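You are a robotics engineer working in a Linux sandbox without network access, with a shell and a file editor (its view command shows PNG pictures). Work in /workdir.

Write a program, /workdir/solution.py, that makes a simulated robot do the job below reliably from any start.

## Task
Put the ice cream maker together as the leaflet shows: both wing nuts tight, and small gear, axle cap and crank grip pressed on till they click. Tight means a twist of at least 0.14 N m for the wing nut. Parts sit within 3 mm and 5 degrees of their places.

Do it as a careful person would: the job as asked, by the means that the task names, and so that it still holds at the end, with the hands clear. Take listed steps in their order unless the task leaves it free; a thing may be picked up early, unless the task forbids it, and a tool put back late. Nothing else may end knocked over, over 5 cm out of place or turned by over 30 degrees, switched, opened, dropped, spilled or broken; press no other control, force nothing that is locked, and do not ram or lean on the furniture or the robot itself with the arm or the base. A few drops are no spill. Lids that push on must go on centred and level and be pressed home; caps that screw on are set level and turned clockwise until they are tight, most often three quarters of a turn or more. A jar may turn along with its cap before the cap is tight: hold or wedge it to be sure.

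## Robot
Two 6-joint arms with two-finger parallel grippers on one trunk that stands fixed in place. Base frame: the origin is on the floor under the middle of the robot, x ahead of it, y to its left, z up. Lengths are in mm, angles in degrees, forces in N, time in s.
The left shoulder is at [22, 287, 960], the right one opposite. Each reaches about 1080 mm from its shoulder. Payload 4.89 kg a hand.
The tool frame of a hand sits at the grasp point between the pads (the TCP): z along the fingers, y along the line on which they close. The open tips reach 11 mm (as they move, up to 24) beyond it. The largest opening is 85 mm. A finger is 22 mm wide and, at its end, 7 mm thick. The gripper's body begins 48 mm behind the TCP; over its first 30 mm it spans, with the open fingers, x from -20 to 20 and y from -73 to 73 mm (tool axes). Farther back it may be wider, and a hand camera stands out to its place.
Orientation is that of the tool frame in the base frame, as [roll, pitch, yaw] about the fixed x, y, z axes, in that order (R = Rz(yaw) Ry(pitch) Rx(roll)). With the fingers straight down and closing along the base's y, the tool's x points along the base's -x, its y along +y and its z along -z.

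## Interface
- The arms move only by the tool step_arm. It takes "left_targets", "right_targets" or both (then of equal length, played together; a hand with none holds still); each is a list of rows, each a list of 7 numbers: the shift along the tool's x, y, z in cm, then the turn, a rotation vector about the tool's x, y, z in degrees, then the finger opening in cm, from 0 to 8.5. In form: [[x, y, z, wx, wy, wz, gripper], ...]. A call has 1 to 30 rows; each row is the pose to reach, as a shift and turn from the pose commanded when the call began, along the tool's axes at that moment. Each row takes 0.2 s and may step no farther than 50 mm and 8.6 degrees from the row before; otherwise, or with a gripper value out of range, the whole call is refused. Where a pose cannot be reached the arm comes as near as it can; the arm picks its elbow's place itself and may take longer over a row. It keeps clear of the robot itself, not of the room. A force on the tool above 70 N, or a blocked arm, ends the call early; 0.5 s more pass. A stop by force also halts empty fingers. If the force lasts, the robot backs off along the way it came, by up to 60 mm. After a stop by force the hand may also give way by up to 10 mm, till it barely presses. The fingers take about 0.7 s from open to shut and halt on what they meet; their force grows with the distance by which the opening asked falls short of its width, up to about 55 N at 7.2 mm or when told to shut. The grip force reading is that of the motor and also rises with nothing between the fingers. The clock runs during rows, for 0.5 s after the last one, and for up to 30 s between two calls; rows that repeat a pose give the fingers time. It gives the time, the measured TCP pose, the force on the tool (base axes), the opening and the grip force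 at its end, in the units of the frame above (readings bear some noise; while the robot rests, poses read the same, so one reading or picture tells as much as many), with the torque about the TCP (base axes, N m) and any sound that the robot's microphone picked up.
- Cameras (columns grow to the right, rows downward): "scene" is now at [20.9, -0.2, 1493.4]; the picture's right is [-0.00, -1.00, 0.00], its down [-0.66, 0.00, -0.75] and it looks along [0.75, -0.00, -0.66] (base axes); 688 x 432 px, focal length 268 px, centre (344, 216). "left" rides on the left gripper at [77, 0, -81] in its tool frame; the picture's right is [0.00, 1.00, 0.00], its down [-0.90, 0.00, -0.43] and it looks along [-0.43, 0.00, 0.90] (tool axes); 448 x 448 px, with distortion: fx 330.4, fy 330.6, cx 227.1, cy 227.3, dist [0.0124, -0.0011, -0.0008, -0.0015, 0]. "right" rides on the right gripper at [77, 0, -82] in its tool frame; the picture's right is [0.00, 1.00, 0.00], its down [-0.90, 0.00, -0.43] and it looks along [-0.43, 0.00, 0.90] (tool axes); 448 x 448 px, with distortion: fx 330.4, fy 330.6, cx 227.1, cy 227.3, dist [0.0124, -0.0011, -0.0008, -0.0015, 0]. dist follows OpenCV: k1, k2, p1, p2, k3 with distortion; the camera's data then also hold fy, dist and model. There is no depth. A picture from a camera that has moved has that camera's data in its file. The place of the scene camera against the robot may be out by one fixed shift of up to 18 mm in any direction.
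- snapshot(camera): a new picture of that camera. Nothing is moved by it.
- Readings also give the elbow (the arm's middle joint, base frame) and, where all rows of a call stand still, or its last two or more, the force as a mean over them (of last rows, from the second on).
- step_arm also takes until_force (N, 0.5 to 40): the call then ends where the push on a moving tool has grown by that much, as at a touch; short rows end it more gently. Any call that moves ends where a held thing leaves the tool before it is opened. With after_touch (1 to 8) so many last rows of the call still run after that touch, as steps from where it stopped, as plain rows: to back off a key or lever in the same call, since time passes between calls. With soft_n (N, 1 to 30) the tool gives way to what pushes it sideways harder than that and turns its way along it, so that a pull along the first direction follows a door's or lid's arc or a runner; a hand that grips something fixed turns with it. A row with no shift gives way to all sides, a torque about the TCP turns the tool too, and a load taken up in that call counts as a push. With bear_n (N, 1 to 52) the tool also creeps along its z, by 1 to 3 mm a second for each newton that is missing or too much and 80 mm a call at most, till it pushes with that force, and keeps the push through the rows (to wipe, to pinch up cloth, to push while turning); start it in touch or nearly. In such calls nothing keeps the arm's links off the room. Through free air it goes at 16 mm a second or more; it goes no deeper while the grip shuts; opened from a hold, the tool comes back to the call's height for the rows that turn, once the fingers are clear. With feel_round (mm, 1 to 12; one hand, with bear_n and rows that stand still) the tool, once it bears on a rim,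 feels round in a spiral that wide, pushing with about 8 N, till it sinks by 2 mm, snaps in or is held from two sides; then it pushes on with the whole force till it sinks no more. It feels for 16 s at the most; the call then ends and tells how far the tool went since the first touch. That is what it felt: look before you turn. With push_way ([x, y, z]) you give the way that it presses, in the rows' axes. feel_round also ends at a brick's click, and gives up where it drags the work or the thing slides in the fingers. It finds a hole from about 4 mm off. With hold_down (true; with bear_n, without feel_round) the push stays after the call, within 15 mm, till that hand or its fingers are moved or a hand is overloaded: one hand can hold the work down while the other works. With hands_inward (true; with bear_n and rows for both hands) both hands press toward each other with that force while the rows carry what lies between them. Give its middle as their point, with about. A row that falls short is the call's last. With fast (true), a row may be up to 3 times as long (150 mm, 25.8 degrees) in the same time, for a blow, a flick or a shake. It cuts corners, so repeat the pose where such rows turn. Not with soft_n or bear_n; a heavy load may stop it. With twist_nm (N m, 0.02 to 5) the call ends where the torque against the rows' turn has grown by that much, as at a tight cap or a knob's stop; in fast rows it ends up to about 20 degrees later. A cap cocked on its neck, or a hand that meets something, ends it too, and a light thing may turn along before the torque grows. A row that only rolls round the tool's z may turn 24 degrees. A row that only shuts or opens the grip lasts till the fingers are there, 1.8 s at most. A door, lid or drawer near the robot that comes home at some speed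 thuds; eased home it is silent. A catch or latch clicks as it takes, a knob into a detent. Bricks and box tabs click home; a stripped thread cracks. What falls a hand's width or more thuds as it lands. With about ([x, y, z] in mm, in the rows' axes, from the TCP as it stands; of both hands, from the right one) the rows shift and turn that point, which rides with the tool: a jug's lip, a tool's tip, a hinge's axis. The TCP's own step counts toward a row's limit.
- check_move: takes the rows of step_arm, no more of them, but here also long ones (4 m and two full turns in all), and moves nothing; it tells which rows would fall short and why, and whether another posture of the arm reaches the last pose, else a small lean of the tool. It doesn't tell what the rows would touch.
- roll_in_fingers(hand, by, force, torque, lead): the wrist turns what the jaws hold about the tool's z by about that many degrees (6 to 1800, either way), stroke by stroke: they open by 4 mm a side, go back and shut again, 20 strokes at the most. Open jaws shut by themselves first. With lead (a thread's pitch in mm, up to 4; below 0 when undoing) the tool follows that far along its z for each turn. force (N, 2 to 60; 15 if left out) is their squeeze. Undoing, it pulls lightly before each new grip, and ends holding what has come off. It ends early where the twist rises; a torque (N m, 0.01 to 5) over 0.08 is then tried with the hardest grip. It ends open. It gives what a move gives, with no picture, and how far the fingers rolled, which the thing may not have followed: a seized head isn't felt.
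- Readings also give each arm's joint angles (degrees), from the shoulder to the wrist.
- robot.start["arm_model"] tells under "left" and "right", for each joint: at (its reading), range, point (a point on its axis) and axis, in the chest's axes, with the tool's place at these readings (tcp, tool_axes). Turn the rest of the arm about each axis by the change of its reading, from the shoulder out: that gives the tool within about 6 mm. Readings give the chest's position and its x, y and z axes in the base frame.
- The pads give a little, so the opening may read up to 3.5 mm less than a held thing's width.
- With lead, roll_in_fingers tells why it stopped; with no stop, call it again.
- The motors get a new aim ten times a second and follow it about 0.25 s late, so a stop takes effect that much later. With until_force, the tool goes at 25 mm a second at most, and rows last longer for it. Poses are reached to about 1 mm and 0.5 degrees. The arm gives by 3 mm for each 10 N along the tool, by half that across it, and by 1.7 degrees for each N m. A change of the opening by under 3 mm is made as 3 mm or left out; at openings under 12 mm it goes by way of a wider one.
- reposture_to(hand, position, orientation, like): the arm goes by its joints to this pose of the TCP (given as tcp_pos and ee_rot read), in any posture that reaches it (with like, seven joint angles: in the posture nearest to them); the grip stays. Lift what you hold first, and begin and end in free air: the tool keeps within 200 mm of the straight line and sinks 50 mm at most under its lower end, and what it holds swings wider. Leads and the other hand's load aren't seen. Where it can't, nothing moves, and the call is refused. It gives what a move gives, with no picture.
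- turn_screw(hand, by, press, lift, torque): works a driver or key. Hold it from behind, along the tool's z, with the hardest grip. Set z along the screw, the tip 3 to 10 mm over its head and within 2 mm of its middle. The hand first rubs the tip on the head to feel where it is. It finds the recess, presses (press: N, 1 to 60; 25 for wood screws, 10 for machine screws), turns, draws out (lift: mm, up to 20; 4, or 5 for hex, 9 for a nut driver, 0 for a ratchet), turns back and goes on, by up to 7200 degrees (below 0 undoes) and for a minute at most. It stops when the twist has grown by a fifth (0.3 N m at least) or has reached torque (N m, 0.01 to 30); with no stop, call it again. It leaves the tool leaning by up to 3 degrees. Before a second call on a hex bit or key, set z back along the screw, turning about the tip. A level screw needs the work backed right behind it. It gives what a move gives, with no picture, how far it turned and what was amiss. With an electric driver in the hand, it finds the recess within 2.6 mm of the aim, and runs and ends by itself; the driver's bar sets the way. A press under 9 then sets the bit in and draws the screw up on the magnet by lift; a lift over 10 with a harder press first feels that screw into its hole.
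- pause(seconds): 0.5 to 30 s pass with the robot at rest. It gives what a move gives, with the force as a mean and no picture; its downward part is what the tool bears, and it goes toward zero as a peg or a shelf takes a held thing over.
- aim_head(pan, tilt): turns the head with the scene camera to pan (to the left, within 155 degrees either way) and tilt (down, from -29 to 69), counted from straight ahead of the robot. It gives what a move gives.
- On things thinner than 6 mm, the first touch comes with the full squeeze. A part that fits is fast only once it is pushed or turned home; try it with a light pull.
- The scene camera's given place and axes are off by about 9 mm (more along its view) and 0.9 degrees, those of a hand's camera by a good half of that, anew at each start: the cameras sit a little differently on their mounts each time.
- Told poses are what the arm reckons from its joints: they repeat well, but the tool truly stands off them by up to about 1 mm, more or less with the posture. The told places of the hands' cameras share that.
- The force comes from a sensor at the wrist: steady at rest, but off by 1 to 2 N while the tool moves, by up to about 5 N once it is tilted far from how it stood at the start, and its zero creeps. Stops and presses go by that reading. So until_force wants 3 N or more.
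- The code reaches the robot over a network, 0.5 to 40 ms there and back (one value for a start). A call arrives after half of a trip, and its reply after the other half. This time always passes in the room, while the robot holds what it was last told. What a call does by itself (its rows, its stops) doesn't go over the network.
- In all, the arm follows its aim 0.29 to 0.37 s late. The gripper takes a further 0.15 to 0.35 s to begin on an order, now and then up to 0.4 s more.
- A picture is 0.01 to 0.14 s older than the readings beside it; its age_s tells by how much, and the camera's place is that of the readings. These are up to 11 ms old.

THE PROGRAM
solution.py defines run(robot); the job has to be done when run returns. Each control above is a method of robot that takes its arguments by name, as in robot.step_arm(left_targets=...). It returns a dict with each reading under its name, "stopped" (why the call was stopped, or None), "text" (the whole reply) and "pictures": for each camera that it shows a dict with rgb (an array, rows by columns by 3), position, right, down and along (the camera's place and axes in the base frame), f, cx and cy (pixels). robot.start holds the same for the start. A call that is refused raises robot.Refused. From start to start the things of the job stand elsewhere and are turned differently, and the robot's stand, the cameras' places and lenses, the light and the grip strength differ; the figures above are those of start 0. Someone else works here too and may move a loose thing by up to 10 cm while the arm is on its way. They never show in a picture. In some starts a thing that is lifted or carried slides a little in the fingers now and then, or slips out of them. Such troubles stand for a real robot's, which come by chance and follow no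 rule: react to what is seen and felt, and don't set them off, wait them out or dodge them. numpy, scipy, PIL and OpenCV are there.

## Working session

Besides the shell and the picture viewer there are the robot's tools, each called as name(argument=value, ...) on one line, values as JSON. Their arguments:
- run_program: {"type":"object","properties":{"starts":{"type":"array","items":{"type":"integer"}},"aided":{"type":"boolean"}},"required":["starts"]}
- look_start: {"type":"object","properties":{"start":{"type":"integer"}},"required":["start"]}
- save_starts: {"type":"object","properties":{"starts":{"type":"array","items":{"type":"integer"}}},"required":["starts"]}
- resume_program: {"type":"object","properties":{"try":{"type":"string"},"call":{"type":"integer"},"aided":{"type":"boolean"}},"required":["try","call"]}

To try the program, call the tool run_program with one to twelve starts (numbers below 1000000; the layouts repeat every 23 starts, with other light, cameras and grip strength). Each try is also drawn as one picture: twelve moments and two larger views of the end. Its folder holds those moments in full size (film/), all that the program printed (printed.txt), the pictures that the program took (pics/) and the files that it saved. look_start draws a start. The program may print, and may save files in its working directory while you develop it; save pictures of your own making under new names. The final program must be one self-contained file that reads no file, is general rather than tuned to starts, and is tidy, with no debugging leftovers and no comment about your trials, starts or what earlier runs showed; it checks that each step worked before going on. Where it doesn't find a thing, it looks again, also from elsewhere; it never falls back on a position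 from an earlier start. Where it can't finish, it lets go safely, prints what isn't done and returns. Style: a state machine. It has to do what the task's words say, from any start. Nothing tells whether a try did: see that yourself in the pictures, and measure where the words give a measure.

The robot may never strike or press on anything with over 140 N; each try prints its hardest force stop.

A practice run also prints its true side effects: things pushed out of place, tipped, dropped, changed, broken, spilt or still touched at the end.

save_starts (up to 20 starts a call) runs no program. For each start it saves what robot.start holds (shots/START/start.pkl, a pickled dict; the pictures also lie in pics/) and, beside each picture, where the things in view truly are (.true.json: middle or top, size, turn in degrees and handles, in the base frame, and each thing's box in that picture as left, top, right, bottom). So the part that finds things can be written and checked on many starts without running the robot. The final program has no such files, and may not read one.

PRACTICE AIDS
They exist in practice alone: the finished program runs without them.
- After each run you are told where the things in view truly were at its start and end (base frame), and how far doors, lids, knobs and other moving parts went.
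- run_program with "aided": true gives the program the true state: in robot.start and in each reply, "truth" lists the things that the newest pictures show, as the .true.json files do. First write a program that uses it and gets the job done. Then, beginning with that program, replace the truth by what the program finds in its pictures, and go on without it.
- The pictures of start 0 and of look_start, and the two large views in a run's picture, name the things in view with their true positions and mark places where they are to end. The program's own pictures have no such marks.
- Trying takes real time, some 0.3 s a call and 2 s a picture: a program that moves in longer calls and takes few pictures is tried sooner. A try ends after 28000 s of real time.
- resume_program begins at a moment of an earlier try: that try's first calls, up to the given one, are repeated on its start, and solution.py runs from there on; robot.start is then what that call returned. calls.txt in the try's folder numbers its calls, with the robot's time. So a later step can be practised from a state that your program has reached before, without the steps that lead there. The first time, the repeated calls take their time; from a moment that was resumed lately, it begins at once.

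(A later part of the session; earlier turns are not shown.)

```bash
cd /workdir; cat src/40_finding.py
```

```text
# ---------------------------------------------------------------- finding things

BOARD_TOP, CELL = 759.0, 2.0
FOUND, SEEN, GLIMPSED = 0.5, 0.28, 0.2
PLAY = {'dasher': (1, 4), 'nut': (1, 10), 'gear': (0.05, 5), 'wheel': (0.3, 2), 'grip': (1, 1)}  # lean, spin


class Relief:
    """The heights of the table and of what stands on it, on a grid about the board."""

    def __init__(self, corner, heights):
        self.corner, self.heights = corner, heights

    def cells(self, points):
        cells = np.rint((np.asarray(points)[..., :2] - self.corner) / CELL).astype(int)
        return tuple(np.clip(cells[..., k], 0, self.heights.shape[k] - 1) for k in (0, 1))

    def under(self, points):
        return self.heights[self.cells(points)]

    def with_points(self, *clouds):
        heights = self.heights.copy()
        for points in clouds:
            np.maximum.at(heights, self.cells(points), points[:, 2].astype(np.float32))
        return Relief(self.corner, heights)

    def grown(self, margin):
        disc = cv2.getStructuringElement(cv2.MORPH_ELLIPSE, (2 * round(margin / CELL) + 1,) * 2)
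        return Relief(self.corner, cv2.dilate(self.heights, disc))


def bare_ground(board):
    """The relief of the table with the board and its holders."""
    table = np.full((int(800 / CELL), int(1400 / CELL)), board[2, 3] - BOARD_HEIGHT, np.float32)
    return Relief(board[:2, 3] - (400, 700), table).with_points(apply(board, lattice((149, 419, 0), 1)),
                                                                apply(board, HOLDERS.skin()))


def spot_board(view):
    """Roughly where the board's middle lies in a head picture, and how much of the mat shows there."""
    x, y = np.meshgrid(np.arange(400, 1250, 10.0), np.arange(-800, 800, 10.0), indexing='ij')
    ground = np.stack([x, y, np.full(x.shape, BOARD_TOP)], -1)
    colours = np.maximum(view.sample(view.project(ground)[0]), 0) + 10
    red, green, blue = np.moveaxis(np.log(colours / (view.rgb.mean((0, 1)) + 10)), -1, 0)
    mat = ((green - red > 0.05) & (green - blue < 0.2)).astype(np.float32)
    inner, outer = (cv2.boxFilter(mat, -1, size, normalize=False) for size in ((83, 29), (91, 37)))
    best = np.unravel_index(np.argmax(2 * inner - outer), mat.shape)
    return ground[best], inner[best] / (83 * 29)


def sort_colours(view, board):
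    """For each known colour, how likely each pixel has it; the mat in the picture sets the balance."""
    logs = np.log(view.smooth + 8)
    pixels = view.project(apply(board, lattice((130, 400, 0), 10)))[0]
    samples = look_up(logs, pixels[None])[0, view.inside(pixels)]
    green = samples[:, 1] - samples[:, 0] - abs(samples[:, 1] - samples[:, 2] - 0.15) / 2
    if len(samples) > 30:
        samples = samples[(green > np.percentile(green, 80) - 0.1) & (green < np.percentile(green, 80) + 0.05)]
        logs = logs - np.median(samples, axis=0)
    else:
        logs = logs - np.median(logs, axis=(0, 1)) + COLOURS['wood'][0] @ np.array([[1, 0, 0], [0, 0, 1], [1, 1, 1]])
    tones = (logs @ np.array([[1, 0, 0], [-1, -1, 1], [0, 1, 0]])).astype(np.float32)
    odds = {name: (1 + np.sum(((tones - np.float32(middle)) / np.float32(spread)) ** 2, axis=-1) / 5) ** -4
            / np.float32(np.prod(spread)) for name, (middle, spread) in COLOURS.items()}
    total = sum(odds.values()) + 0.2
    return {name: (255 * chance / total).astype(np.uint8) for name, chance in odds.items()}


def likeness(view, kind):
    return sum(view.colours[name].astype(np.float32) for name in kind.colours) / 255


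def in_sight(view, points):
    seen = view.inside(view.project(points)[0])
    seen[seen] = ~view.hidden(points[seen], view.blockers)
    return seen


def cover(kind, pose, views, shifts):
    """How much of a part would show its colours after each of many small shifts."""
    points = apply(pose, kind.shape.middle + 0.88 * (kind.shape.skin(36) - kind.shape.middle))
    total, seen = np.zeros(len(shifts)), 10
    for view in views:
        shown = points[in_sight(view, points)]
        if len(shown):
            pixels = view.project(shown[:, None] + shifts)[0]
            total = total + sum(look_up(view.colours[name], pixels).sum(axis=0) for name in kind.colours) / 255
            seen += len(shown)
    return total / seen


def hints(kind, views, ground, relief, centre, reach, count):
    """The spots about a centre that look most like a kind of part."""
    x, y = np.meshgrid(*(middle + np.arange(-r, r, CELL) for middle, r in zip(centre, reach)), indexing='ij')
    grid = np.stack([x, y, 0 * x], -1)
    grid[..., 2] = cv2.blur(ground.under(grid), (5, 5)) + kind.level
    colour, corners, seen = np.zeros((3, *x.shape), np.float32)
    for view in views:
        pixels, coarse = view.project(grid)[0], grid[::4, ::4]
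        sight = in_sight(view, coarse.reshape(-1, 3)).reshape(coarse.shape[:2]).repeat(4, 0).repeat(4, 1)
        sight = sight[:len(x), :len(x[0])] * view.inside(pixels)
        xx, xy, yy = np.moveaxis(cv2.GaussianBlur(view.lines, (0, 0), 6), -1, 0)
        corners += sight * look_up(np.minimum(xx + yy - np.hypot(xx - yy, 2 * xy), 0.2), pixels)
        colour += sight * look_up(likeness(view, kind), pixels)
        seen += sight
    free = cv2.dilate(relief.under(grid) - ground.under(grid), np.ones((5, 5))) < 1
    colour, corners, size = colour / (seen + 0.3), corners / (seen + 0.3), kind.shape.radius / CELL
    inner, outer = (cv2.GaussianBlur(colour, (0, 0), share * size) for share in (0.45, 1.2))
    score = (inner - 0.7 * outer) * cv2.GaussianBlur(corners * free, (0, 0), 0.45 * size) * free
    spots, least = [], 0.15 * score.max()
    while len(spots) < count and score.max() > least:
        spots.append(grid[np.unravel_index(np.argmax(score), score.shape)])
        score[np.linalg.norm(grid - spots[-1], axis=-1) < 1.1 * kind.shape.radius] = 0
    return spots


def headings(kind, rest, step):
    """A rest of a kind of part under all headings that look different."""
    period = kind.period if abs(rest[2, 2]) > 0.99 else 360
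    return [turn(UP, yaw) @ rest for yaw in np.linspace(0, period, max(round(period / step), 1), endpoint=False)]


def resting(shape, rotation, spot, level):
    """The pose of a turned shape with its middle over a spot and its lowest point on a level."""
    middle = rotation @ shape.skin(200).mean(axis=0)
    return frame((spot[0] - middle[0], spot[1] - middle[1], level - (shape.vertices @ rotation[2]).min()), rotation)


def facing_views(views, spot, count):
    """The nearest views that show a spot."""
    shown = [view for view in views if in_sight(view, spot + lattice((8, 8, 0), 8)).mean() > 0.4]
    return sorted(shown, key=lambda view: np.linalg.norm(view.eye - spot))[:count]


def merit(kind, pose, views):
    return agreement(kind.shape, pose, views) + 0.4 * cover(kind, pose, views, np.zeros((1, 3)))[0]


def even_level(shape, pose, ground):
    """The height of the ground under a part if that is even enough for it to lie flat, else None."""
    skin = apply(pose, shape.skin(300))
    middle = skin.mean(axis=0)
    level = ground.under(middle + 1.1 * (skin - middle)).max()
    foot = skin[skin[:, 2] < skin[:, 2].min() + 3]
    support = middle + 0.4 * (foot - middle) if np.linalg.norm(foot.mean(axis=0)[:2] - middle[:2]) < 3 else skin
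    return level if ground.under(support).min() > level - 1 else None


def settle_on(kind, pose, views, ground):
    """Fits a loose part's pose to the edges, and gives its merit; on even ground it keeps to its rest."""
    shape = kind.shape
    level, reaches = even_level(shape, pose, ground), (8, 6, 4, 3, 2, 2) if shape.radius > 60 else (5, 4, 3, 2, 2)
    if level is None:
        pose = fit(shape, pose, views, (6, 6, 4, *[500 / shape.radius] * 3), reaches[:2] + reaches)
    else:
        turns = (0.2, 0.2, 10) if abs(pose[2, 2]) > 0.99 else (10, 1, 10)
        pose = shifted(pose, UP * (level - apply(pose, shape.vertices)[:, 2].min()))
        pose = fit(shape, pose, views, (6, 6, 0.2, *turns), reaches, axes=turn(UP, heading(pose[:3, 2])))
    return merit(kind, pose, views), pose


def match(kind, spot, views, ground):
    """The merit and the pose of the best fit of a kind of part near a spot."""
    shape = kind.shape
    around = lattice((shape.radius, shape.radius, 0), CELL) * 0.8
    heights = ground.under(spot + around)
    low, rise = heights.min(), min(np.ptp(heights), 17)
    slope = np.linalg.lstsq(around, np.minimum(heights - low, rise), rcond=None)[0]
    leans = [np.eye(3)] + [swing(UP, UP - 1.3 * slope)] * bool(np.linalg.norm(slope) > 0.05)
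    reach = np.clip(0.4 * shape.radius, 6, 30)
    shifts = np.vstack([lattice((reach, reach, 0), max(reach / 9, 1.2)) + UP * lift
                        for lift in np.linspace(0, rise, int(rise / 3) + 1)])
    guesses = []
    for rest, lean in itertools.product(kind.rests, leans):
        tries = []
        for rotation in headings(kind, rest, np.clip(240 / shape.radius, 4, 15)):
            pose = resting(shape, lean @ rotation, spot, low)
            scores = slide(shape, pose, views, shifts) + 0.5 * cover(kind, pose, views, shifts)
            tries.append((scores.max(), shifted(pose, shifts[np.argmax(scores)])))
        guesses += [pose for _, pose in sorted(tries, key=first, reverse=True)[:2 + 4 // len(kind.rests)]]
    if kind.period == 360:
        guesses += [pose @ frame(rotation=turn(UP, 180)) for pose in guesses[:3]]
    best = max((settle_on(kind, pose, views, ground) for pose in guesses), key=first)
    if best[0] < 0.45 or even_level(shape, best[1], ground) is not None:
        return best
    for size in (220, 150):
        jolts = [turned(best[1], turn((*axis, spin), size / shape.radius), apply(best[1], shape.middle))
                 for axis, spin in zip(circle(1, 8), (0.4, -0.4) * 4)]
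        best = max([best, *(settle_on(kind, pose, views, ground) for pose in jolts)], key=first)
    return best


def find_board(views, rough):
    shifts = lattice((70, 50, 0), 2)
    scores = np.concatenate([slide(BOARD, rough, views, some, 80) for some in np.array_split(shifts, 4)])
    return fit(BOARD, shifted(rough, shifts[np.argmax(scores)]), views, (5, 5, 0.3, 0.02, 0.02, 2), count=300)


class Thing:
    """A part: its pose if known, its pose in the tool's frame while held, its step once built in."""

    def __init__(self, kind):
        self.kind, self.shape, self.skin = kind, kind.shape, kind.shape.skin()
        self.pose, self.held, self.last_seen, self.failed_grasps = None, None, None, []
        self.step, self.fast = None, False

    @property
    def middle(self):
        return apply(self.pose, self.shape.middle)


class Scene:
    """What is known of the table: the board and the things on it."""

    def __init__(self, board):
        self.board, self.ground = board, bare_ground(board)
        self.things = [Thing(kind) for kind in [*KINDS.values(), KINDS['nut']]]
        self.tub = self.things[0]

    def others(self, *but):
        return [thing for thing in self.things if thing.pose is not None and thing not in but]

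    def relief(self, *but):
        return self.ground.with_points(*[apply(thing.pose, thing.skin) for thing in self.others(*but)])

    def prepare(self, views, *but):
        """Sorts the views' colours and tells them what may hide the given things."""
        for view in views:
            view.colours = view.colours or sort_colours(view, self.board)
            view.blockers = [*view.hand, (HOLDERS, self.board), *[(t.shape, t.pose) for t in self.others(*but)]]

    def matches(self, kind, views, centre, reach):
        spots = hints(kind, views, self.ground, self.relief(), centre, reach, 5 if kind.shape.radius < 30 else 2)
        if kind.name == 'dasher':
            spots.append(apply(self.board, DASHER_STAND) + UP * kind.level)
        shown = [(spot, facing_views(views, spot, 4)) for spot in spots]
        return [match(kind, spot, facing, self.ground) for spot, facing in shown if facing]

    def search(self, views, centre, reach):
        """Looks for the missing things, large ones first; the best fits have the first choice."""
        for large in (True, False, False):
            self.prepare(views)
            missing = [thing for thing in self.things
                       if thing.pose is None and thing.held is None and (thing.shape.radius > 30) == large]
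            kinds = {thing.kind.name: thing.kind for thing in missing}.values()
            offers = [(*found, kind) for kind in kinds for found in self.matches(kind, views, centre, reach)]
            for score, pose, kind in sorted(offers, key=first, reverse=True):
                middle = apply(pose, kind.shape.middle)
                taken = any(np.linalg.norm(thing.middle - middle) < 16 for thing in self.others())
                takers = [thing for thing in missing if thing.kind is kind and thing.pose is None]
                if score > FOUND and takers and not taken:
                    takers[0].pose = pose
                    log('found', kind.name, round(score, 2), describe(takers[0]))  #DEV

    def built(self, name):
        """The tub, or the part of a name that is in the machine; None if it is not."""
        return next((t for t in self.things if t.kind.name == name and (t.step or t is self.tub)), None)

    def refit_machine(self, views, reach=12):
        """Brings the machine's pose up to date, and tells how well it agrees with the views."""
        old, rigid = self.tub.pose, [self.tub, *filter(None, [self.built('bridge')])]
        shape = Shape(*[placed((t.shape.vertices, t.shape.faces), inverse(old) @ t.pose) for t in rigid])
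        self.prepare(views, *rigid)
        start = frame((*old[:2, 3], self.board[2, 3]), old[:3, :3])
        score, pose = track(shape, start, views, (2, 2, 0.25, 0.02, 0.02, 2), lattice((reach, reach, 0), reach // 40 + 1),
                            spun(start, UP, (-15, -10, -5, 5, 10, 15), start[:3, 3]))
        log('machine', round(score, 2), show(pose)); note('machine', views, [(shape, pose)])  #DEV
        if score > SEEN:
            self.tub.pose = upright(pose)
            for thing in self.things:
                if thing.step:
                    thing.pose = self.tub.pose @ inverse(old) @ thing.pose
        return score

    def refit_held(self, thing, view):
        """Refits a part in the hand. One picture hardly tells its distance, so a slip is taken to be upright."""
        self.prepare([view])
        old, jaws, pinch = view.tool @ thing.held, view.tool[:3, 1], apply(view.tool, (0, 0, 18))
        across = unit(np.cross(jaws, apply(old, thing.shape.middle) - view.eye))
        away, pivot = np.cross(across, jaws), apply(inverse(old), pinch)
        score, pose = track(thing.shape, old, [view], (0.5, 0.3, 0.02, 0.4, 0.6, 0.6), np.outer(range(-9, 10), across),
                            spun(old, jaws, (-24, -16, -8, 8, 16, 24), pinch), axes=np.c_[across, jaws, away], pivot=pivot)
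        slip, level = apply(pose, pivot) - pinch, away * (1, 1, 0)
        share = np.clip(abs(slip @ across) - 1, 0, 1)
        pose = shifted(pose, -share * away * (level @ slip) / (level @ level + 0.05))
        log('held', score, 'slip', slip @ np.c_[across, jaws, away], 'moved', apply(pose, pivot) - pinch, rotvec(pose[:3, :3] @ old[:3, :3].T) @ view.tool[:3, :3], show(pose)); note('held', [view], [(thing.shape, pose)]); truth(thing)  #DEV
        if score > GLIMPSED:
            thing.held = inverse(view.tool) @ pose
        view.hand.append((thing.shape, pose))
        return score

    def refit_part(self, thing, views):
        """Corrects the pose of a part of the machine that has some play, and gives its agreement."""
        self.prepare(views, thing)
        lean, spin = PLAY.get(thing.kind.name, (0.05, 0.5))
        pose = fit(thing.shape, thing.pose, views, (0.5, 0.5, 0.1, lean, lean, spin), count=300)
        score = agreement(thing.shape, pose, views)
        log('  base', thing.kind.name, score, show(inverse(self.tub.pose) @ pose)); note('base', views, [(thing.shape, pose)])  #DEV
        if score > SEEN:
            thing.pose = pose
        return score
```

```bash
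cd /workdir; cat src/55_arms.py src/60_space.py
```

```text
# ---------------------------------------------------------------- the arms

UPPER_ARM, FOREARM, WRIST_SIDE, WRIST_LINK, HAND = 425.0, 392.0, 134.0, 100.0, 242.0
DOWNWARD = np.diag([-1.0, 1.0, -1.0])
WIDE_OPEN = 85.0
GIVE = np.array([0.15, 0.15, 0.3])  # mm for each N, along the tool's axes


def tool_axes(azimuth, lean):
    """Fingers that lean from straight down toward an azimuth, the camera behind them."""
    return turn(UP, azimuth) @ turn((0, 1, 0), -lean) @ DOWNWARD


def blend(start, end, share):
    spin = Rotation.from_rotvec(share * rotvec(start[:3, :3].T @ end[:3, :3]), degrees=True)
    return frame(start[:3, 3] + share * (end[:3, 3] - start[:3, 3]), start[:3, :3] @ spin.as_matrix())


def gap(one, other):
    """The distance and the angle between two poses."""
    return (np.linalg.norm(one[:3, 3] - other[:3, 3]), np.linalg.norm(rotvec(one[:3, :3].T @ other[:3, :3])))


class Link:
    """The connection to the robot, with its newest readings and the sounds that it has heard."""

    def __init__(self, robot):
        self.robot, self.readings, self.sounds = robot, robot.start, []

    def step(self, **arguments):
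        self.readings = self.robot.step_arm(**arguments)
        self.sounds += [line for line in self.readings['text'].splitlines() if line.startswith('heard')]
        trace(arguments, self.readings)  #DEV
        return self.readings['stopped']

    def heard(self, sound):
        return any(sound in line for line in self.sounds)


class Arm:
    """One arm: its kinematics, its plain moves and its camera."""

    def __init__(self, link, name):
        self.link, self.name = link, name
        start = link.robot.start
        self.base = np.add(start['chest position'], start['arm_model'][name]['point'][0])
        self.side = np.sign(self.base[1])
        self.opening = min(self.width, WIDE_OPEN)
        self.mount = inverse(self.pose) @ told_pose(start['pictures'][name])
        self.correction = np.eye(4)

    def reading(self, key):
        return np.array(self.link.readings[f'{self.name}_{key}'], float)

    @property
    def pose(self):
        return frame(self.reading('tcp_pos'), Rotation.from_euler('xyz', self.reading('ee_rot'), True).as_matrix())

    @property
    def width(self):
        return float(self.reading('width'))

    def solve(self, poses):
        """Joint angles for tool poses (NaN out of reach), and the middles of the two wrist housings."""
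        x, z, hub = poses[..., :3, 0], poses[..., :3, 2], poses[..., :3, 3] - HAND * poses[..., :3, 2] - self.base
        radius = np.maximum(np.hypot(hub[..., 0], hub[..., 1]), WRIST_SIDE)
        azimuth = np.arctan2(hub[..., 1], hub[..., 0]) + self.side * np.arcsin(WRIST_SIDE / radius)
        out = np.stack([np.cos(azimuth), np.sin(azimuth), 0 * azimuth], -1)
        across = np.cross(UP, out)
        link = unit(np.cross(z, across))
        wrist = hub - WRIST_LINK * link
        far, high = dot(wrist, out), wrist[..., 2]
        bend = (far ** 2 + high ** 2 - UPPER_ARM ** 2 - FOREARM ** 2) / (2 * UPPER_ARM * FOREARM)
        elbow = np.arccos(np.where(abs(bend) <= 1, bend, np.nan))
        shoulder = np.arctan2(far, high) - np.arctan2(FOREARM * np.sin(elbow), UPPER_ARM + FOREARM * bend)
        angles = [-self.side * azimuth, shoulder, elbow,
                  shoulder + elbow + np.arctan2(link[..., 2], dot(link, out)),
                  np.pi / 2 + self.side * np.arcsin(np.clip(dot(z, across), -1, 1)),
                  self.side * np.arctan2(dot(np.cross(link, x), z), -dot(link, x))]
        housings = np.stack([wrist, wrist + self.side * WRIST_SIDE * across], -2) + self.base
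        return np.degrees(np.stack(angles, -1)), housings

    def pose_at(self, angles):
        azimuth, shoulder, elbow, pitch, swivel, roll = np.radians(angles)
        out = np.array([np.cos(azimuth), -self.side * np.sin(azimuth), 0])
        across, rise = np.cross(UP, out), pitch - shoulder - elbow
        link = np.cos(rise) * out + np.sin(rise) * UP
        z = np.sin(swivel) * np.cross(across, link) - self.side * np.cos(swivel) * across
        x = self.side * np.sin(roll) * np.cross(z, link) - np.cos(roll) * link
        place = (self.base - self.side * WRIST_SIDE * across + WRIST_LINK * link + HAND * z
                 + UPPER_ARM * (np.sin(shoulder) * out + np.cos(shoulder) * UP)
                 + FOREARM * (np.sin(shoulder + elbow) * out + np.cos(shoulder + elbow) * UP))
        return frame(place, np.c_[x, np.cross(z, x), z])

    def strain(self, poses):
        """How awkward poses are for the arm: 0 when easy, infinite when out of reach."""
        _, shoulder, elbow, pitch, swivel, roll = np.moveaxis(self.solve(poses)[0], -1, 0)
        fits = ((elbow > 13) & (elbow < 150) & (shoulder < 100) & (abs(pitch - 105) < 150)
                & (abs(swivel - 90) < 68) & (abs(roll) < 170))
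        return np.where(fits, np.maximum(34 - elbow, 0) ** 2 / 300 + (roll / 250) ** 2, np.inf)

    def in_reach(self, pose):
        """A pose, drawn toward the shoulder as far as it takes to reach it."""
        inward = unit((self.base - pose[:3, 3]) * (1, 1, 0))
        poses = np.array([shifted(pose, inward * distance) for distance in range(0, 200, 3)])
        return poses[np.argmax(self.solve(poses)[0][:, 2] > 11)]

    def follow(self, poses, **options):
        """Runs through poses, a row each, and tells why it was stopped, if it was."""
        start, poses = self.pose, list(poses)
        while poses:
            count = 1
            while count < min(len(poses), 30) and gap(start, poses[count])[1] < 135:
                count += 1
            steps = [inverse(start) @ pose for pose in poses[:count]]
            stopped = self.rows([[*step[:3, 3] / 10, *rotvec(step[:3, :3])] for step in steps], **options)
            if stopped:
                return stopped
            start, poses = poses[count - 1], poses[count:]
        return None

    def rows(self, steps, **options):
        targets = [[float(value) for value in (*step, self.opening / 10)] for step in steps]
        return self.link.step(**{f'{self.name}_targets': targets}, **options)

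    def line(self, start, end, pace=45.0):
        distance, angle = gap(start, end)
        count = int(max(distance / pace, angle / 7.8)) + 1
        return [blend(start, end, (k + 1) / count) for k in range(count)]

    def arc(self, start, end):
        """The poses along the way by the joints; none where an end is out of reach."""
        first, last = self.solve(np.array([start, end]))[0]
        if np.isnan(first + last).any():
            return None
        fine = [self.pose_at(angles) for angles in np.linspace(first, last, 13)]
        effort = np.cumsum([0] + [max(np.divide(gap(a, b), (44, 7.4))) + 1e-6 for a, b in zip(fine, fine[1:])])
        shares = np.interp(np.linspace(0, effort[-1], int(effort[-1]) + 2), effort, np.linspace(0, 1, 13))
        return [self.pose_at(first + share * (last - first)) for share in shares[1:]]

    def move(self, pose, pace=45.0, rest=1, **options):
        return self.follow(self.line(self.pose, pose, pace) + [pose] * rest, **options)

    def settle(self, pose, within=0.5):
        """Corrects the last bit of a move."""
        for _ in range(3):
            if max(gap(self.pose, pose)) < within:
                break
            self.move(pose)

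    def creep(self, pose, pace, force):
        """Moves till the tool touches, and tells how far it stays short; an early touch is tried again."""
        for limit in (force, force + 3):
            if not self.move(pose, pace, until_force=limit) or gap(self.pose, pose)[0] < 4:
                break
        return gap(self.pose, pose)[0]

    def feel_down(self, width):
        """Bears on a rim and feels round for the hole."""
        way = [float(share) for share in -self.pose[2, :3]]
        return self.rows([np.zeros(6)] * 3, bear_n=7, feel_round=width, push_way=way)

    def bear(self, force):
        """Moves by as much as the arm gives when the force on the tool changes by so much."""
        return self.rows([[*(force @ self.pose[:3, :3]) * -GIVE / 10, 0, 0, 0]] * 2)

    def roll(self, angle, pace, **options):
        """Sets the opening, then turns about the fingers' axis."""
        angles = np.linspace(0, angle, int(abs(angle) / pace) + 2)
        return self.rows([[0, 0, 0, 0, 0, roll] for roll in angles], **options)

    def grip(self, opening):
        self.opening = float(np.clip(opening, 0, WIDE_OPEN))
        self.rows([np.zeros(6)] * 2)

    def photograph(self):
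        picture = self.link.robot.snapshot(camera=self.name)['pictures'][self.name]
        picture['n'] = (CALLS[0], self.name, self.width)  #DEV
        return View(picture, told_pose(picture) @ self.correction, self.pose, [(fingers(self.width), self.pose)])

    def watching(self, spot, distance, azimuth, lean):
        """The tool pose from which the camera looks at a spot; lean is that of its line of sight."""
        camera = turn(UP, azimuth) @ turn((0, 1, 0), -lean) @ np.array([[0, 1, 0], [1, 0, 0], [0, 0, -1]])
        return frame(spot - distance * camera[:, 2], camera) @ inverse(self.mount)
# ---------------------------------------------------------------- room for the hands

SPARE, READY, HOUSING = 11.0, 60.0, 64.0


def backed(tools, distance):
    """Tool poses drawn back along the fingers."""
    return tools @ frame((0, 0, -distance))


def finger_points(opening, length=33):
    tip = fingertip(opening)
    return np.array([(x, side * (opening / 2 + y), tip - back) for back in range(0, length, 8) for side in (-1, 1)
                     for x in np.linspace(-11, 11, 5) for y in np.linspace(0, 13 if back else 7, 3)])


def body_points(opening):
    """Points on the linkage, the body and the camera of a hand."""
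    links = [(x, side * y, z) for z in range(-20, -81, -15) for side in (-1, 1) for x in (-20, 0, 20)
             for y in np.linspace(opening / 2 * (z > -48),
                                  np.interp(z, (-65, -20), (62 + 0.13 * opening, opening / 2 + 25)), 4)]
    barrel = [(x, y, z) for z in range(-85, -250, -22) for x, y in circle(39, 12)]
    return np.vstack([links, barrel, lattice((30, 15, 15), 15) + (68, 0, -98)])


def clearance(relief, tools, points):
    """How high points that ride with the tool stay over a relief, for each of many tool poses."""
    gaps = [np.zeros(0)]
    for start in range(0, len(tools), 1000):
        some = tools[start:start + 1000]
        cloud = points @ some[:, :3, :3].transpose(0, 2, 1) + some[:, None, :3, 3]
        gaps.append((cloud[..., 2] - relief.under(cloud)).min(axis=1))
    return np.concatenate(gaps)


class Space:
    """The room that a relief leaves to the hands; the leaflet and all beside the board count as walls."""

    def __init__(self, relief, board):
        x, y = (relief.corner[k] + CELL * np.arange(relief.heights.shape[k]) - board[k, 3] for k in (0, 1))
        walls = np.maximum(np.minimum(2.5 * (x[:, None] - 215) - BOARD_HEIGHT, 270), np.where(abs(y) > 500, 40, -99))
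        self.board = board
        self.relief = Relief(relief.corner, np.maximum(relief.heights, np.float32(board[2, 3] + walls)))
        self.tight, self.near, self.wide, self.roomy, self.far = map(self.relief.grown, (2, 6, 10, 22, 56))
        bare = (abs(self.relief.heights - board[2, 3]) < 1).astype(np.uint8)
        self.room = Relief(relief.corner, CELL * cv2.distanceTransform(bare, cv2.DIST_L2, 5))

    def wrist_gap(self, arm, tools):
        housings = np.nan_to_num(arm.solve(tools)[1])
        return (housings[..., 2] - self.far.under(housings)).min(axis=-1) - HOUSING

    def strain(self, arm, tools, lift):
        """The price for an arm of reaching tool poses from behind, and of rising from them."""
        poses = np.array([tools, backed(tools, READY), tools + (frame(UP * lift) - np.eye(4))])
        return np.where(self.wrist_gap(arm, tools) > 0, arm.strain(poses).max(axis=0), np.inf)

    def crowding(self, tools, width, sink):
        """The price of how near a hand comes to things about tool poses; fingers may touch down sink too early."""
        fingers, body = finger_points(width + SPARE), body_points(width + SPARE)
        gaps = clearance(self.tight, tools, np.vstack([fingers, finger_points(width, 1)]))
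        prices = np.where(gaps > 1 - sink, 0.4 * np.clip(1 - gaps / 2, 0, 1) + 3 * np.maximum(1 - gaps, 0) / sink, np.inf)
        checks = [(self.wide, body, 0, 3, 12), (self.near, fingers, 0, -999, 1), (self.near, fingers, READY / 2, 1, 5),
                  (self.near, fingers, READY, 1, 5), (self.wide, body, READY, 4, 12)]
        for relief, points, back, least, ample in checks:
            alive = np.isfinite(prices)
            gaps = clearance(relief, backed(tools[alive], back), points)
            prices[alive] += np.where(gaps > least, 0.4 * np.clip(1 - gaps / ample, 0, 1), np.inf)
        return prices

    def passable(self, arm, tools, points):
        """Which tool poses leave enough room for free travel."""
        return (clearance(self.roomy, tools, points) > 14) & (self.wrist_gap(arm, tools) > 5)

    def shown(self, spots, eyes):
        """For each eye, the share of the spots that it can see."""
        rays = unit(eyes[:, None] - spots)[:, :, None] * np.arange(14, 220, 3)[:, None] + spots[:, None]
        return np.all(rays[..., 2] > self.relief.under(rays), axis=2).mean(axis=1)

    def free_spots(self, count):
        """Spots on the mat with room around them, well apart."""
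        spots = apply(self.board, lattice((150, 420, 0), 6))
        score, chosen = np.minimum(self.room.under(spots), 85) - abs(spots[:, 1]) / 30, []
        for _ in range(count):
            chosen.append(spots[np.argmax(score)])
            score[np.linalg.norm(spots - chosen[-1], axis=1) < 110] = -np.inf
        return chosen
```

```bash
cd /workdir; cat src/70_planning.py src/80_handling.py
```

```text
# ---------------------------------------------------------------- planning grasps

DETOUR, HOVER = 3.0, 158.0

# Tool poses in a part's frame that meet the same width; only exact ones serve to build the part in.
Grasps = namedtuple('Grasps', 'poses prices width exact')
# One carrying of a part from a start: to a landing on the mat, or without one into the machine.
Hop = namedtuple('Hop', 'price arm start grasp width landing')


def pinches(spot, width, depths, most_lean=56, azimuths=(0,), asides=(-7, -4, 0, 4, 7), floor=-99, price=0, exact=True):
    """Grasps that have a spot of a part so deep behind the fingers' ends, and keep these over a floor."""
    poses, prices, tip = [], [], fingertip(width)
    for azimuth, lean in itertools.product(azimuths, range(-most_lean, most_lean + 1, 8)):
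        axes = tool_axes(azimuth, lean)
        for depth, aside in itertools.product(depths, asides):
            pose = frame(spot - axes @ (aside, 0, tip - depth), axes)
            if apply(pose, [(-11, 0, tip), (11, 0, tip)])[:, 2].min() > floor:
                poses.append(pose)
                prices.append(price + 3 / depth + (aside / 9) ** 2)
    return Grasps(np.array(poses), np.array(prices), width, exact)


def wing_pinches():
    """Grasps on the two edges of one wing of a lying nut."""
    across, _, along = turn((0, 1, 0), 25).T
    poses, prices = [], []
    for side, pitch, depth, flip in itertools.product((-1, 1), range(-8, 33, 8), (3, 4.5), (0, 180)):
        axes = np.c_[along, side * across, (0, side, 0)] @ turn((0, 1, 0), pitch)
        poses.append(frame(12.5 * along + 5.3 * across - axes @ (-11, 0, fingertip(9) - depth), axes @ turn(UP, flip)))
        prices.append(3 / depth + abs(pitch) / 20)
    return Grasps(np.array(poses), np.array(prices), 9.2, False)


def closings(points):
    """Where level jaws would hold points given in their axes: the tool's places, the widths and the prices."""
    x, y, z = points.T
    sideways, ahead = (a.reshape(-1, 1) for a in np.meshgrid(np.linspace(x.min() - 5, x.max() + 5, 13),
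                                                             z.min() + np.linspace(3, min(np.ptp(z), 38), 8)))
    inner, outer = ((abs(x - sideways) < 11 + margin) & (z < ahead + margin) for margin in (-1.5, 1.5))

    def ends(covered, values):
        return np.array([np.where(covered, sign * values, -99).max(axis=1) for sign in (1, -1)])

    both = ends(outer, y)
    widths = both.sum(axis=0)
    twist = np.max([widths - ends(outer, y + 0.06 * lever).sum(axis=0) for lever in (x, -x, z, -z)], axis=0) / 0.06
    good = ((both - ends(inner, y)).max(axis=0) < 0.7) & (widths > 5) & (widths < 70) & (twist < 0.22 * widths)
    places = np.c_[sideways, (both[0] - both[1]) / 2, ahead[:, 0] - fingertip(widths)][good]
    return places, widths[good], 3 + abs(places[:, 0]) / 15 + 5 * np.maximum(twist, 0)[good] / widths[good]


def improvised(space, arms, shape, pose):
    """Rough grasps that suit a part just as it lies."""
    skin = apply(pose, shape.skin(int(45 * shape.radius)))
    middle, found = skin.mean(axis=0), []
    for azimuth, lean, skew in itertools.product(range(0, 180, 10), range(-48, 49, 12), (-12, 0, 12)):
        axes = tool_axes(azimuth, lean) @ turn((1, 0, 0), skew)
        for place, width, price in zip(*closings((skin - middle) @ axes)):
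            found += [(frame(middle + axes @ place, axes * flip), price, 2 * np.ceil(width / 2))
                      for flip in ((1, 1, 1), (-1, -1, 1))]
    for width in sorted({width for _, _, width in found}):
        tools, prices = map(np.array, zip(*[(tool, price) for tool, price, met in found if met == width]))
        totals = prices + tool_prices(space, arms, tools, width, 'take').min(axis=0)
        best = np.argsort(totals)[:min(25, np.isfinite(totals).sum())]
        if len(best):
            yield Grasps(inverse(pose) @ tools[best], prices[best], width, False)


ROUND = range(0, 360, 15)
GRASPS = {
    'can': [pinches((0, 40.5, 78), 4.5, (12, 16), 32, asides=(0,), floor=0)],
    'dasher': [pinches((0, 0, 110), 9.6, (7,), 48, ROUND[:12], (0,))],
    'cover': [pinches((0, 0, 17.5), 23.6, (2, 3, 4.5), floor=12)],
    'bridge': [pinches((AXLE_X, 0, 27), 9.4, (8,), 48, ROUND, (0,), 10.5),
               *[pinches((0, y, 4.5), 28, (3, 5), 24, (-90, 90), price=0.5) for y in (-40, 40)]],
    'nut': [pinches((0, 0, 5), 14, (2, 3, 4), 32), wing_pinches(),
            pinches((0, 0, 14), 2.7, (2.5, 4), 16, floor=9.2, price=1),
            pinches((0, 0, 12.2), 33, (2, 3), 176, (90,), (-5, 0, 5), price=4, exact=False)],
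    'bush': [pinches((0, 0, 12.5), 24, (2, 3, 4.5, 7), 176)],
    'spacer': [pinches((0, 0, 5), 24, (2, 3, 4), 120)],
    'gear': [pinches((0, 0, 5.5), 34.3, (2, 3, 4))],
    'wheel': [pinches((PIN_X, 0, 23), 7.8, (5, 8), 48, ROUND, (0,), 11.5)],
    'cap': [pinches((0, 0, 7.5), 18.2, (2, 3, 4.5, 6), 176)],
    'grip': [pinches((0, 0, 27), 22.6, (5, 8), 176)],
}

# How a part may be let go on the mat, and how it then rests.
SET_DOWNS = {name: [(STANDING, STANDING)] for name in GRASPS}
SET_DOWNS['dasher'] = []
SET_DOWNS['nut'] += [(lying(24), STANDING), (lying(88), lying(90))]
for _name in ('bush', 'cap', 'grip'):
    SET_DOWNS[_name] += [(KINDS[_name].rests[-1], KINDS[_name].rests[-1])]


def alike(pose, period):
    """The poses that differ from a pose by a turn about its axis; a round part's first has its x level."""
    start = 0 if period else heading(pose[2, :2]) + 90
    return np.array([pose @ frame(rotation=turn(UP, start + angle)) for angle in range(0, 360, period or 15)])


def posture_price(tools, building):
    """Upright hands with level jaws are best; for building in, the camera should look straight down."""
    lean, skew = np.degrees(np.arccos(np.clip(-tools[:, 2, 2], -1, 1))), tools[:, 2, 1]
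    sight = unit(tools[:, :3, :3] @ (-77, 0, 105))[:, 2]
    return np.where(lean < 72, (lean / 60) ** 2 + 6 * skew ** 2 + building * 1.5 * (1 - sight ** 2), np.inf)


def tool_prices(space, arms, tools, width, purpose, lift=READY):
    """For each arm the prices of tool poses that are to take a part, to leave it or to build it in."""
    prices = np.tile(posture_price(tools, purpose == 'build'), (len(arms), 1))
    alive = np.isfinite(prices[0])
    prices[:, alive] += [space.strain(arm, tools[alive], lift) for arm in arms]
    alive = np.isfinite(prices).any(axis=0)
    prices[:, alive] += space.crowding(tools[alive], width, 9 if purpose == 'leave' else 1.5)
    return prices


def grasp_prices(space, arms, families, poses, purpose, lift=READY):
    """For each arm, each of a part's alike poses and each grasp, the price of holding the part so."""
    tables = []
    for family in families:
        tools = (poses[:, None] @ family.poses).reshape(-1, 4, 4)
        prices = tool_prices(space, arms, tools, family.width, purpose, lift).reshape(len(arms), len(poses), -1)
        tables.append(prices + family.prices / 2 + (np.inf if purpose == 'build' and not family.exact else 0))
    return np.concatenate(tables, axis=2)


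def landings(space, kind, rotation):
    """The ways to set a part down on the mat, each as its pose when let go and its pose at rest."""
    ways = SET_DOWNS[kind.name]
    rest = min(kind.rests, key=lambda rest: angle_between(rest[2], rotation[2]))
    if ways and min(abs(let_go[2, 2] - rotation[2, 2]) for let_go, _ in ways) > 0.2:
        level = turn(UP, -heading(rotation[:, 0])) @ rotation
        ways = [*ways, (level, swing(level @ rest[2], UP) @ level)]
    for spot, (let_go, rest) in itertools.product(space.free_spots(5), ways):
        for yawed in headings(kind, let_go, 30):
            way = [resting(kind.shape, turn_, spot, space.board[2, 3]) for turn_ in (yawed, yawed @ let_go.T @ rest)]
            if space.room.under(apply(way[0], kind.shape.skin(150))).min() > 8:
                yield way


def cheapest_hop(space, arms, thing, families, ways, goals, lift):
    """The first hop of the cheapest chain of hops over the given landings into the machine."""
    def prices(pose, purpose):
        return grasp_prices(space, arms, families, alike(pose, thing.kind.period), purpose)

    starts, take = alike(thing.pose, thing.kind.period), prices(thing.pose, 'take')
    poses = np.concatenate([family.poses for family in families])
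    for failed in thing.failed_grasps:
        take += 2 * (abs((starts[:, None] @ poses - failed) / (0.2, 0.2, 0.2, 6)).max(axis=(2, 3)) < 1)
    ends = grasp_prices(space, arms, families, goals, 'build', lift).min(axis=1)[None]
    if ways:
        leave, retake = (np.array([prices(way[k], purpose).min(axis=1) for way in ways])
                         for k, purpose in enumerate(('leave', 'take')))
        for _ in range(3):
            onward = (retake + ends.min(axis=0)).min(axis=(1, 2), keepdims=True)
            ends = np.concatenate([ends[:1], leave + DETOUR + onward])
    totals = take.min(axis=1) + ends
    end, arm, grasp = np.unravel_index(np.argmin(totals), totals.shape)
    start = starts[np.argmin(take[arm, :, grasp])]
    width = [family.width for family in families for _ in family.prices][grasp]
    return Hop(totals.min(), arms[arm], start, poses[grasp], width, ways[end - 1] if end else None)


def plan_hop(space, arms, thing, goals, lift):
    """How to carry a loose part next: straight in if that is easy, else by way of the mat."""
    families = GRASPS[thing.kind.name]
    hop = cheapest_hop(space, arms, thing, families, [], goals, lift)
    if hop.price > DETOUR + 2.5:
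        ways = list(landings(space, thing.kind, thing.pose[:3, :3]))
        hop = cheapest_hop(space, arms, thing, families, ways, goals, lift)
        if hop.price > 5 * DETOUR:
            rough = improvised(space, arms, thing.shape, alike(thing.pose, thing.kind.period)[0])
            hop = cheapest_hop(space, arms, thing, [*families, *rough], ways, goals, lift)
    return hop
# ---------------------------------------------------------------- moving among the things

# Views of half the board: the spot against the board's middle, the distance, the azimuth and the lean.
SURVEY = [(35, 10, 340, -15, 44), (75, 90, 370, -55, 28), (-85, 110, 350, -10, 15), (85, 260, 380, 5, 36),
          (-85, 290, 360, 45, 18), (55, 400, 360, -40, 25), (-55, 410, 350, -5, 12)]
LIFTS = (0, 20, 40, 65, 90, 120, 150, 190, 240)


class Trouble(Exception):
    """Something did not go as planned."""


class Crew:
    """Both arms at the table: they travel clear of things and of each other, and find places to look from."""

    def __init__(self, robot):
        self.link = Link(robot)
        self.arms = [Arm(self.link, name) for name in ('left', 'right')]
        self.scene = None

    def space(self, *but):
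        """The room for the hands; while something is missing, it may stand anywhere."""
        relief = self.scene.relief(*but)
        missing = [thing for thing in self.scene.things if thing.pose is None and thing.held is None]
        if missing:
            height = max(np.ptp(thing.shape.vertices[:, 2]) for thing in missing) + 5
            relief = relief.with_points(apply(self.scene.board, lattice((200, 470, 0), CELL) + UP * height))
        return Space(relief, self.scene.board)

    def route(self, arm, goal, opening):
        """The lowest clear way to a goal: straight up, over by the joints, straight down."""
        space, start = self.space(), arm.pose
        loads = [apply(thing.held, thing.shape.skin(200)) for thing in self.scene.things if thing.held is not None]
        points = np.vstack([part(width) for part in (finger_points, body_points) for width in (arm.width, opening)] + loads)
        ends = []
        for pose in (start, goal):
            raised = np.array([arm.in_reach(shifted(pose, UP * lift)) for lift in LIFTS])
            ends.append([(LIFTS[k], raised[1:k + 1], raised[k]) for k in np.flatnonzero(space.passable(arm, raised, points))])
        for (_, up, high), (_, down, over) in sorted(itertools.product(*ends), key=lambda pair: pair[0][0] + pair[1][0]):
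            arc = arm.arc(high, over)
            if arc and space.passable(arm, np.array(arc), points).all():
                rise, fall = ([pose for a, b in zip(way, way[1:]) for pose in arm.line(a, b)]
                              for way in ([start, *up], [*down[::-1], goal]))
                return rise, arc, fall
        raise Trouble('there is no clear way')

    def travel(self, arm, goal, opening=None):
        """Takes a hand to a pose, and changes its opening on the way; the other hand makes room."""
        self.park(*[other for other in self.arms if other is not arm])
        self.go(arm, goal, opening)

    def go(self, arm, goal, opening):
        rise, arc, fall = self.route(arm, goal, arm.width if opening is None else opening)
        stopped = arm.follow(rise)
        arm.opening = arm.opening if opening is None else opening
        stopped = stopped or arm.follow(arc + [arc[-1]] * (2 - bool(fall)))
        if fall and not stopped:
            stopped = arm.follow(fall + [goal] * 2)
        if stopped or gap(arm.pose, goal)[0] > 12:
            raise Trouble(f'the way was blocked: {stopped}')

    def park(self, *arms):
        for arm in arms:
            place = frame((560, 420 * arm.side, 1030), DOWNWARD)
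            if gap(arm.pose, place)[0] > 40:
                self.go(arm, place, None)

    def survey(self, arm, shift):
        """Pictures of an arm's half of the board."""
        views = []
        for x, y, distance, azimuth, lean in SURVEY:
            spot = self.scene.board[:3, 3] + (x + shift, arm.side * (y + shift), 0)
            self.travel(arm, arm.in_reach(arm.watching(spot, distance, arm.side * (azimuth + shift), lean)), WIDE_OPEN)
            views.append(arm.photograph())
        return views

    def views_of(self, spot, radius, count, *but, arm=None, best_lean=34):
        """Pictures of a spot from several sides, as near as a thing of that radius allows."""
        arm = arm or min(self.arms, key=lambda arm: np.linalg.norm(arm.base - spot))
        choices = np.array(list(itertools.product((0, 35, 80, 150), range(-120, 121, 20), (10, 22, 34, 46, 58))))
        tools = np.array([arm.watching(spot, 175 + 1.3 * radius + more, heading(spot - arm.base) + azimuth, lean)
                          for more, azimuth, lean in choices])
        eyes = (tools @ arm.mount)[:, :3, 3]
        points = np.vstack([finger_points(WIDE_OPEN), body_points(WIDE_OPEN)])
        shown = self.space(*but).shown(spot + lattice((1, 1, 0), 1) * min(0.6 * radius, 20), eyes)
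        prices = arm.strain(tools) + choices[:, 0] / 70 + abs(choices[:, 2] - best_lean) / 30 + 4 * (1 - shown)
        prices[~self.space().passable(arm, tools, points)] = np.inf
        views = []
        while len(views) < count and np.isfinite(prices.min()):
            best = np.argmin(prices + abs(arm.solve(tools)[0][:, 5] - arm.solve(arm.pose)[0][5]) / 150)
            self.travel(arm, tools[best], WIDE_OPEN)
            views.append(arm.photograph())
            apart = np.degrees(np.arccos(np.clip(unit(eyes - spot) @ unit(eyes[best] - spot), -1, 1)))
            prices += 4 * np.maximum(1 - apart / 42, 0)
        return views
```

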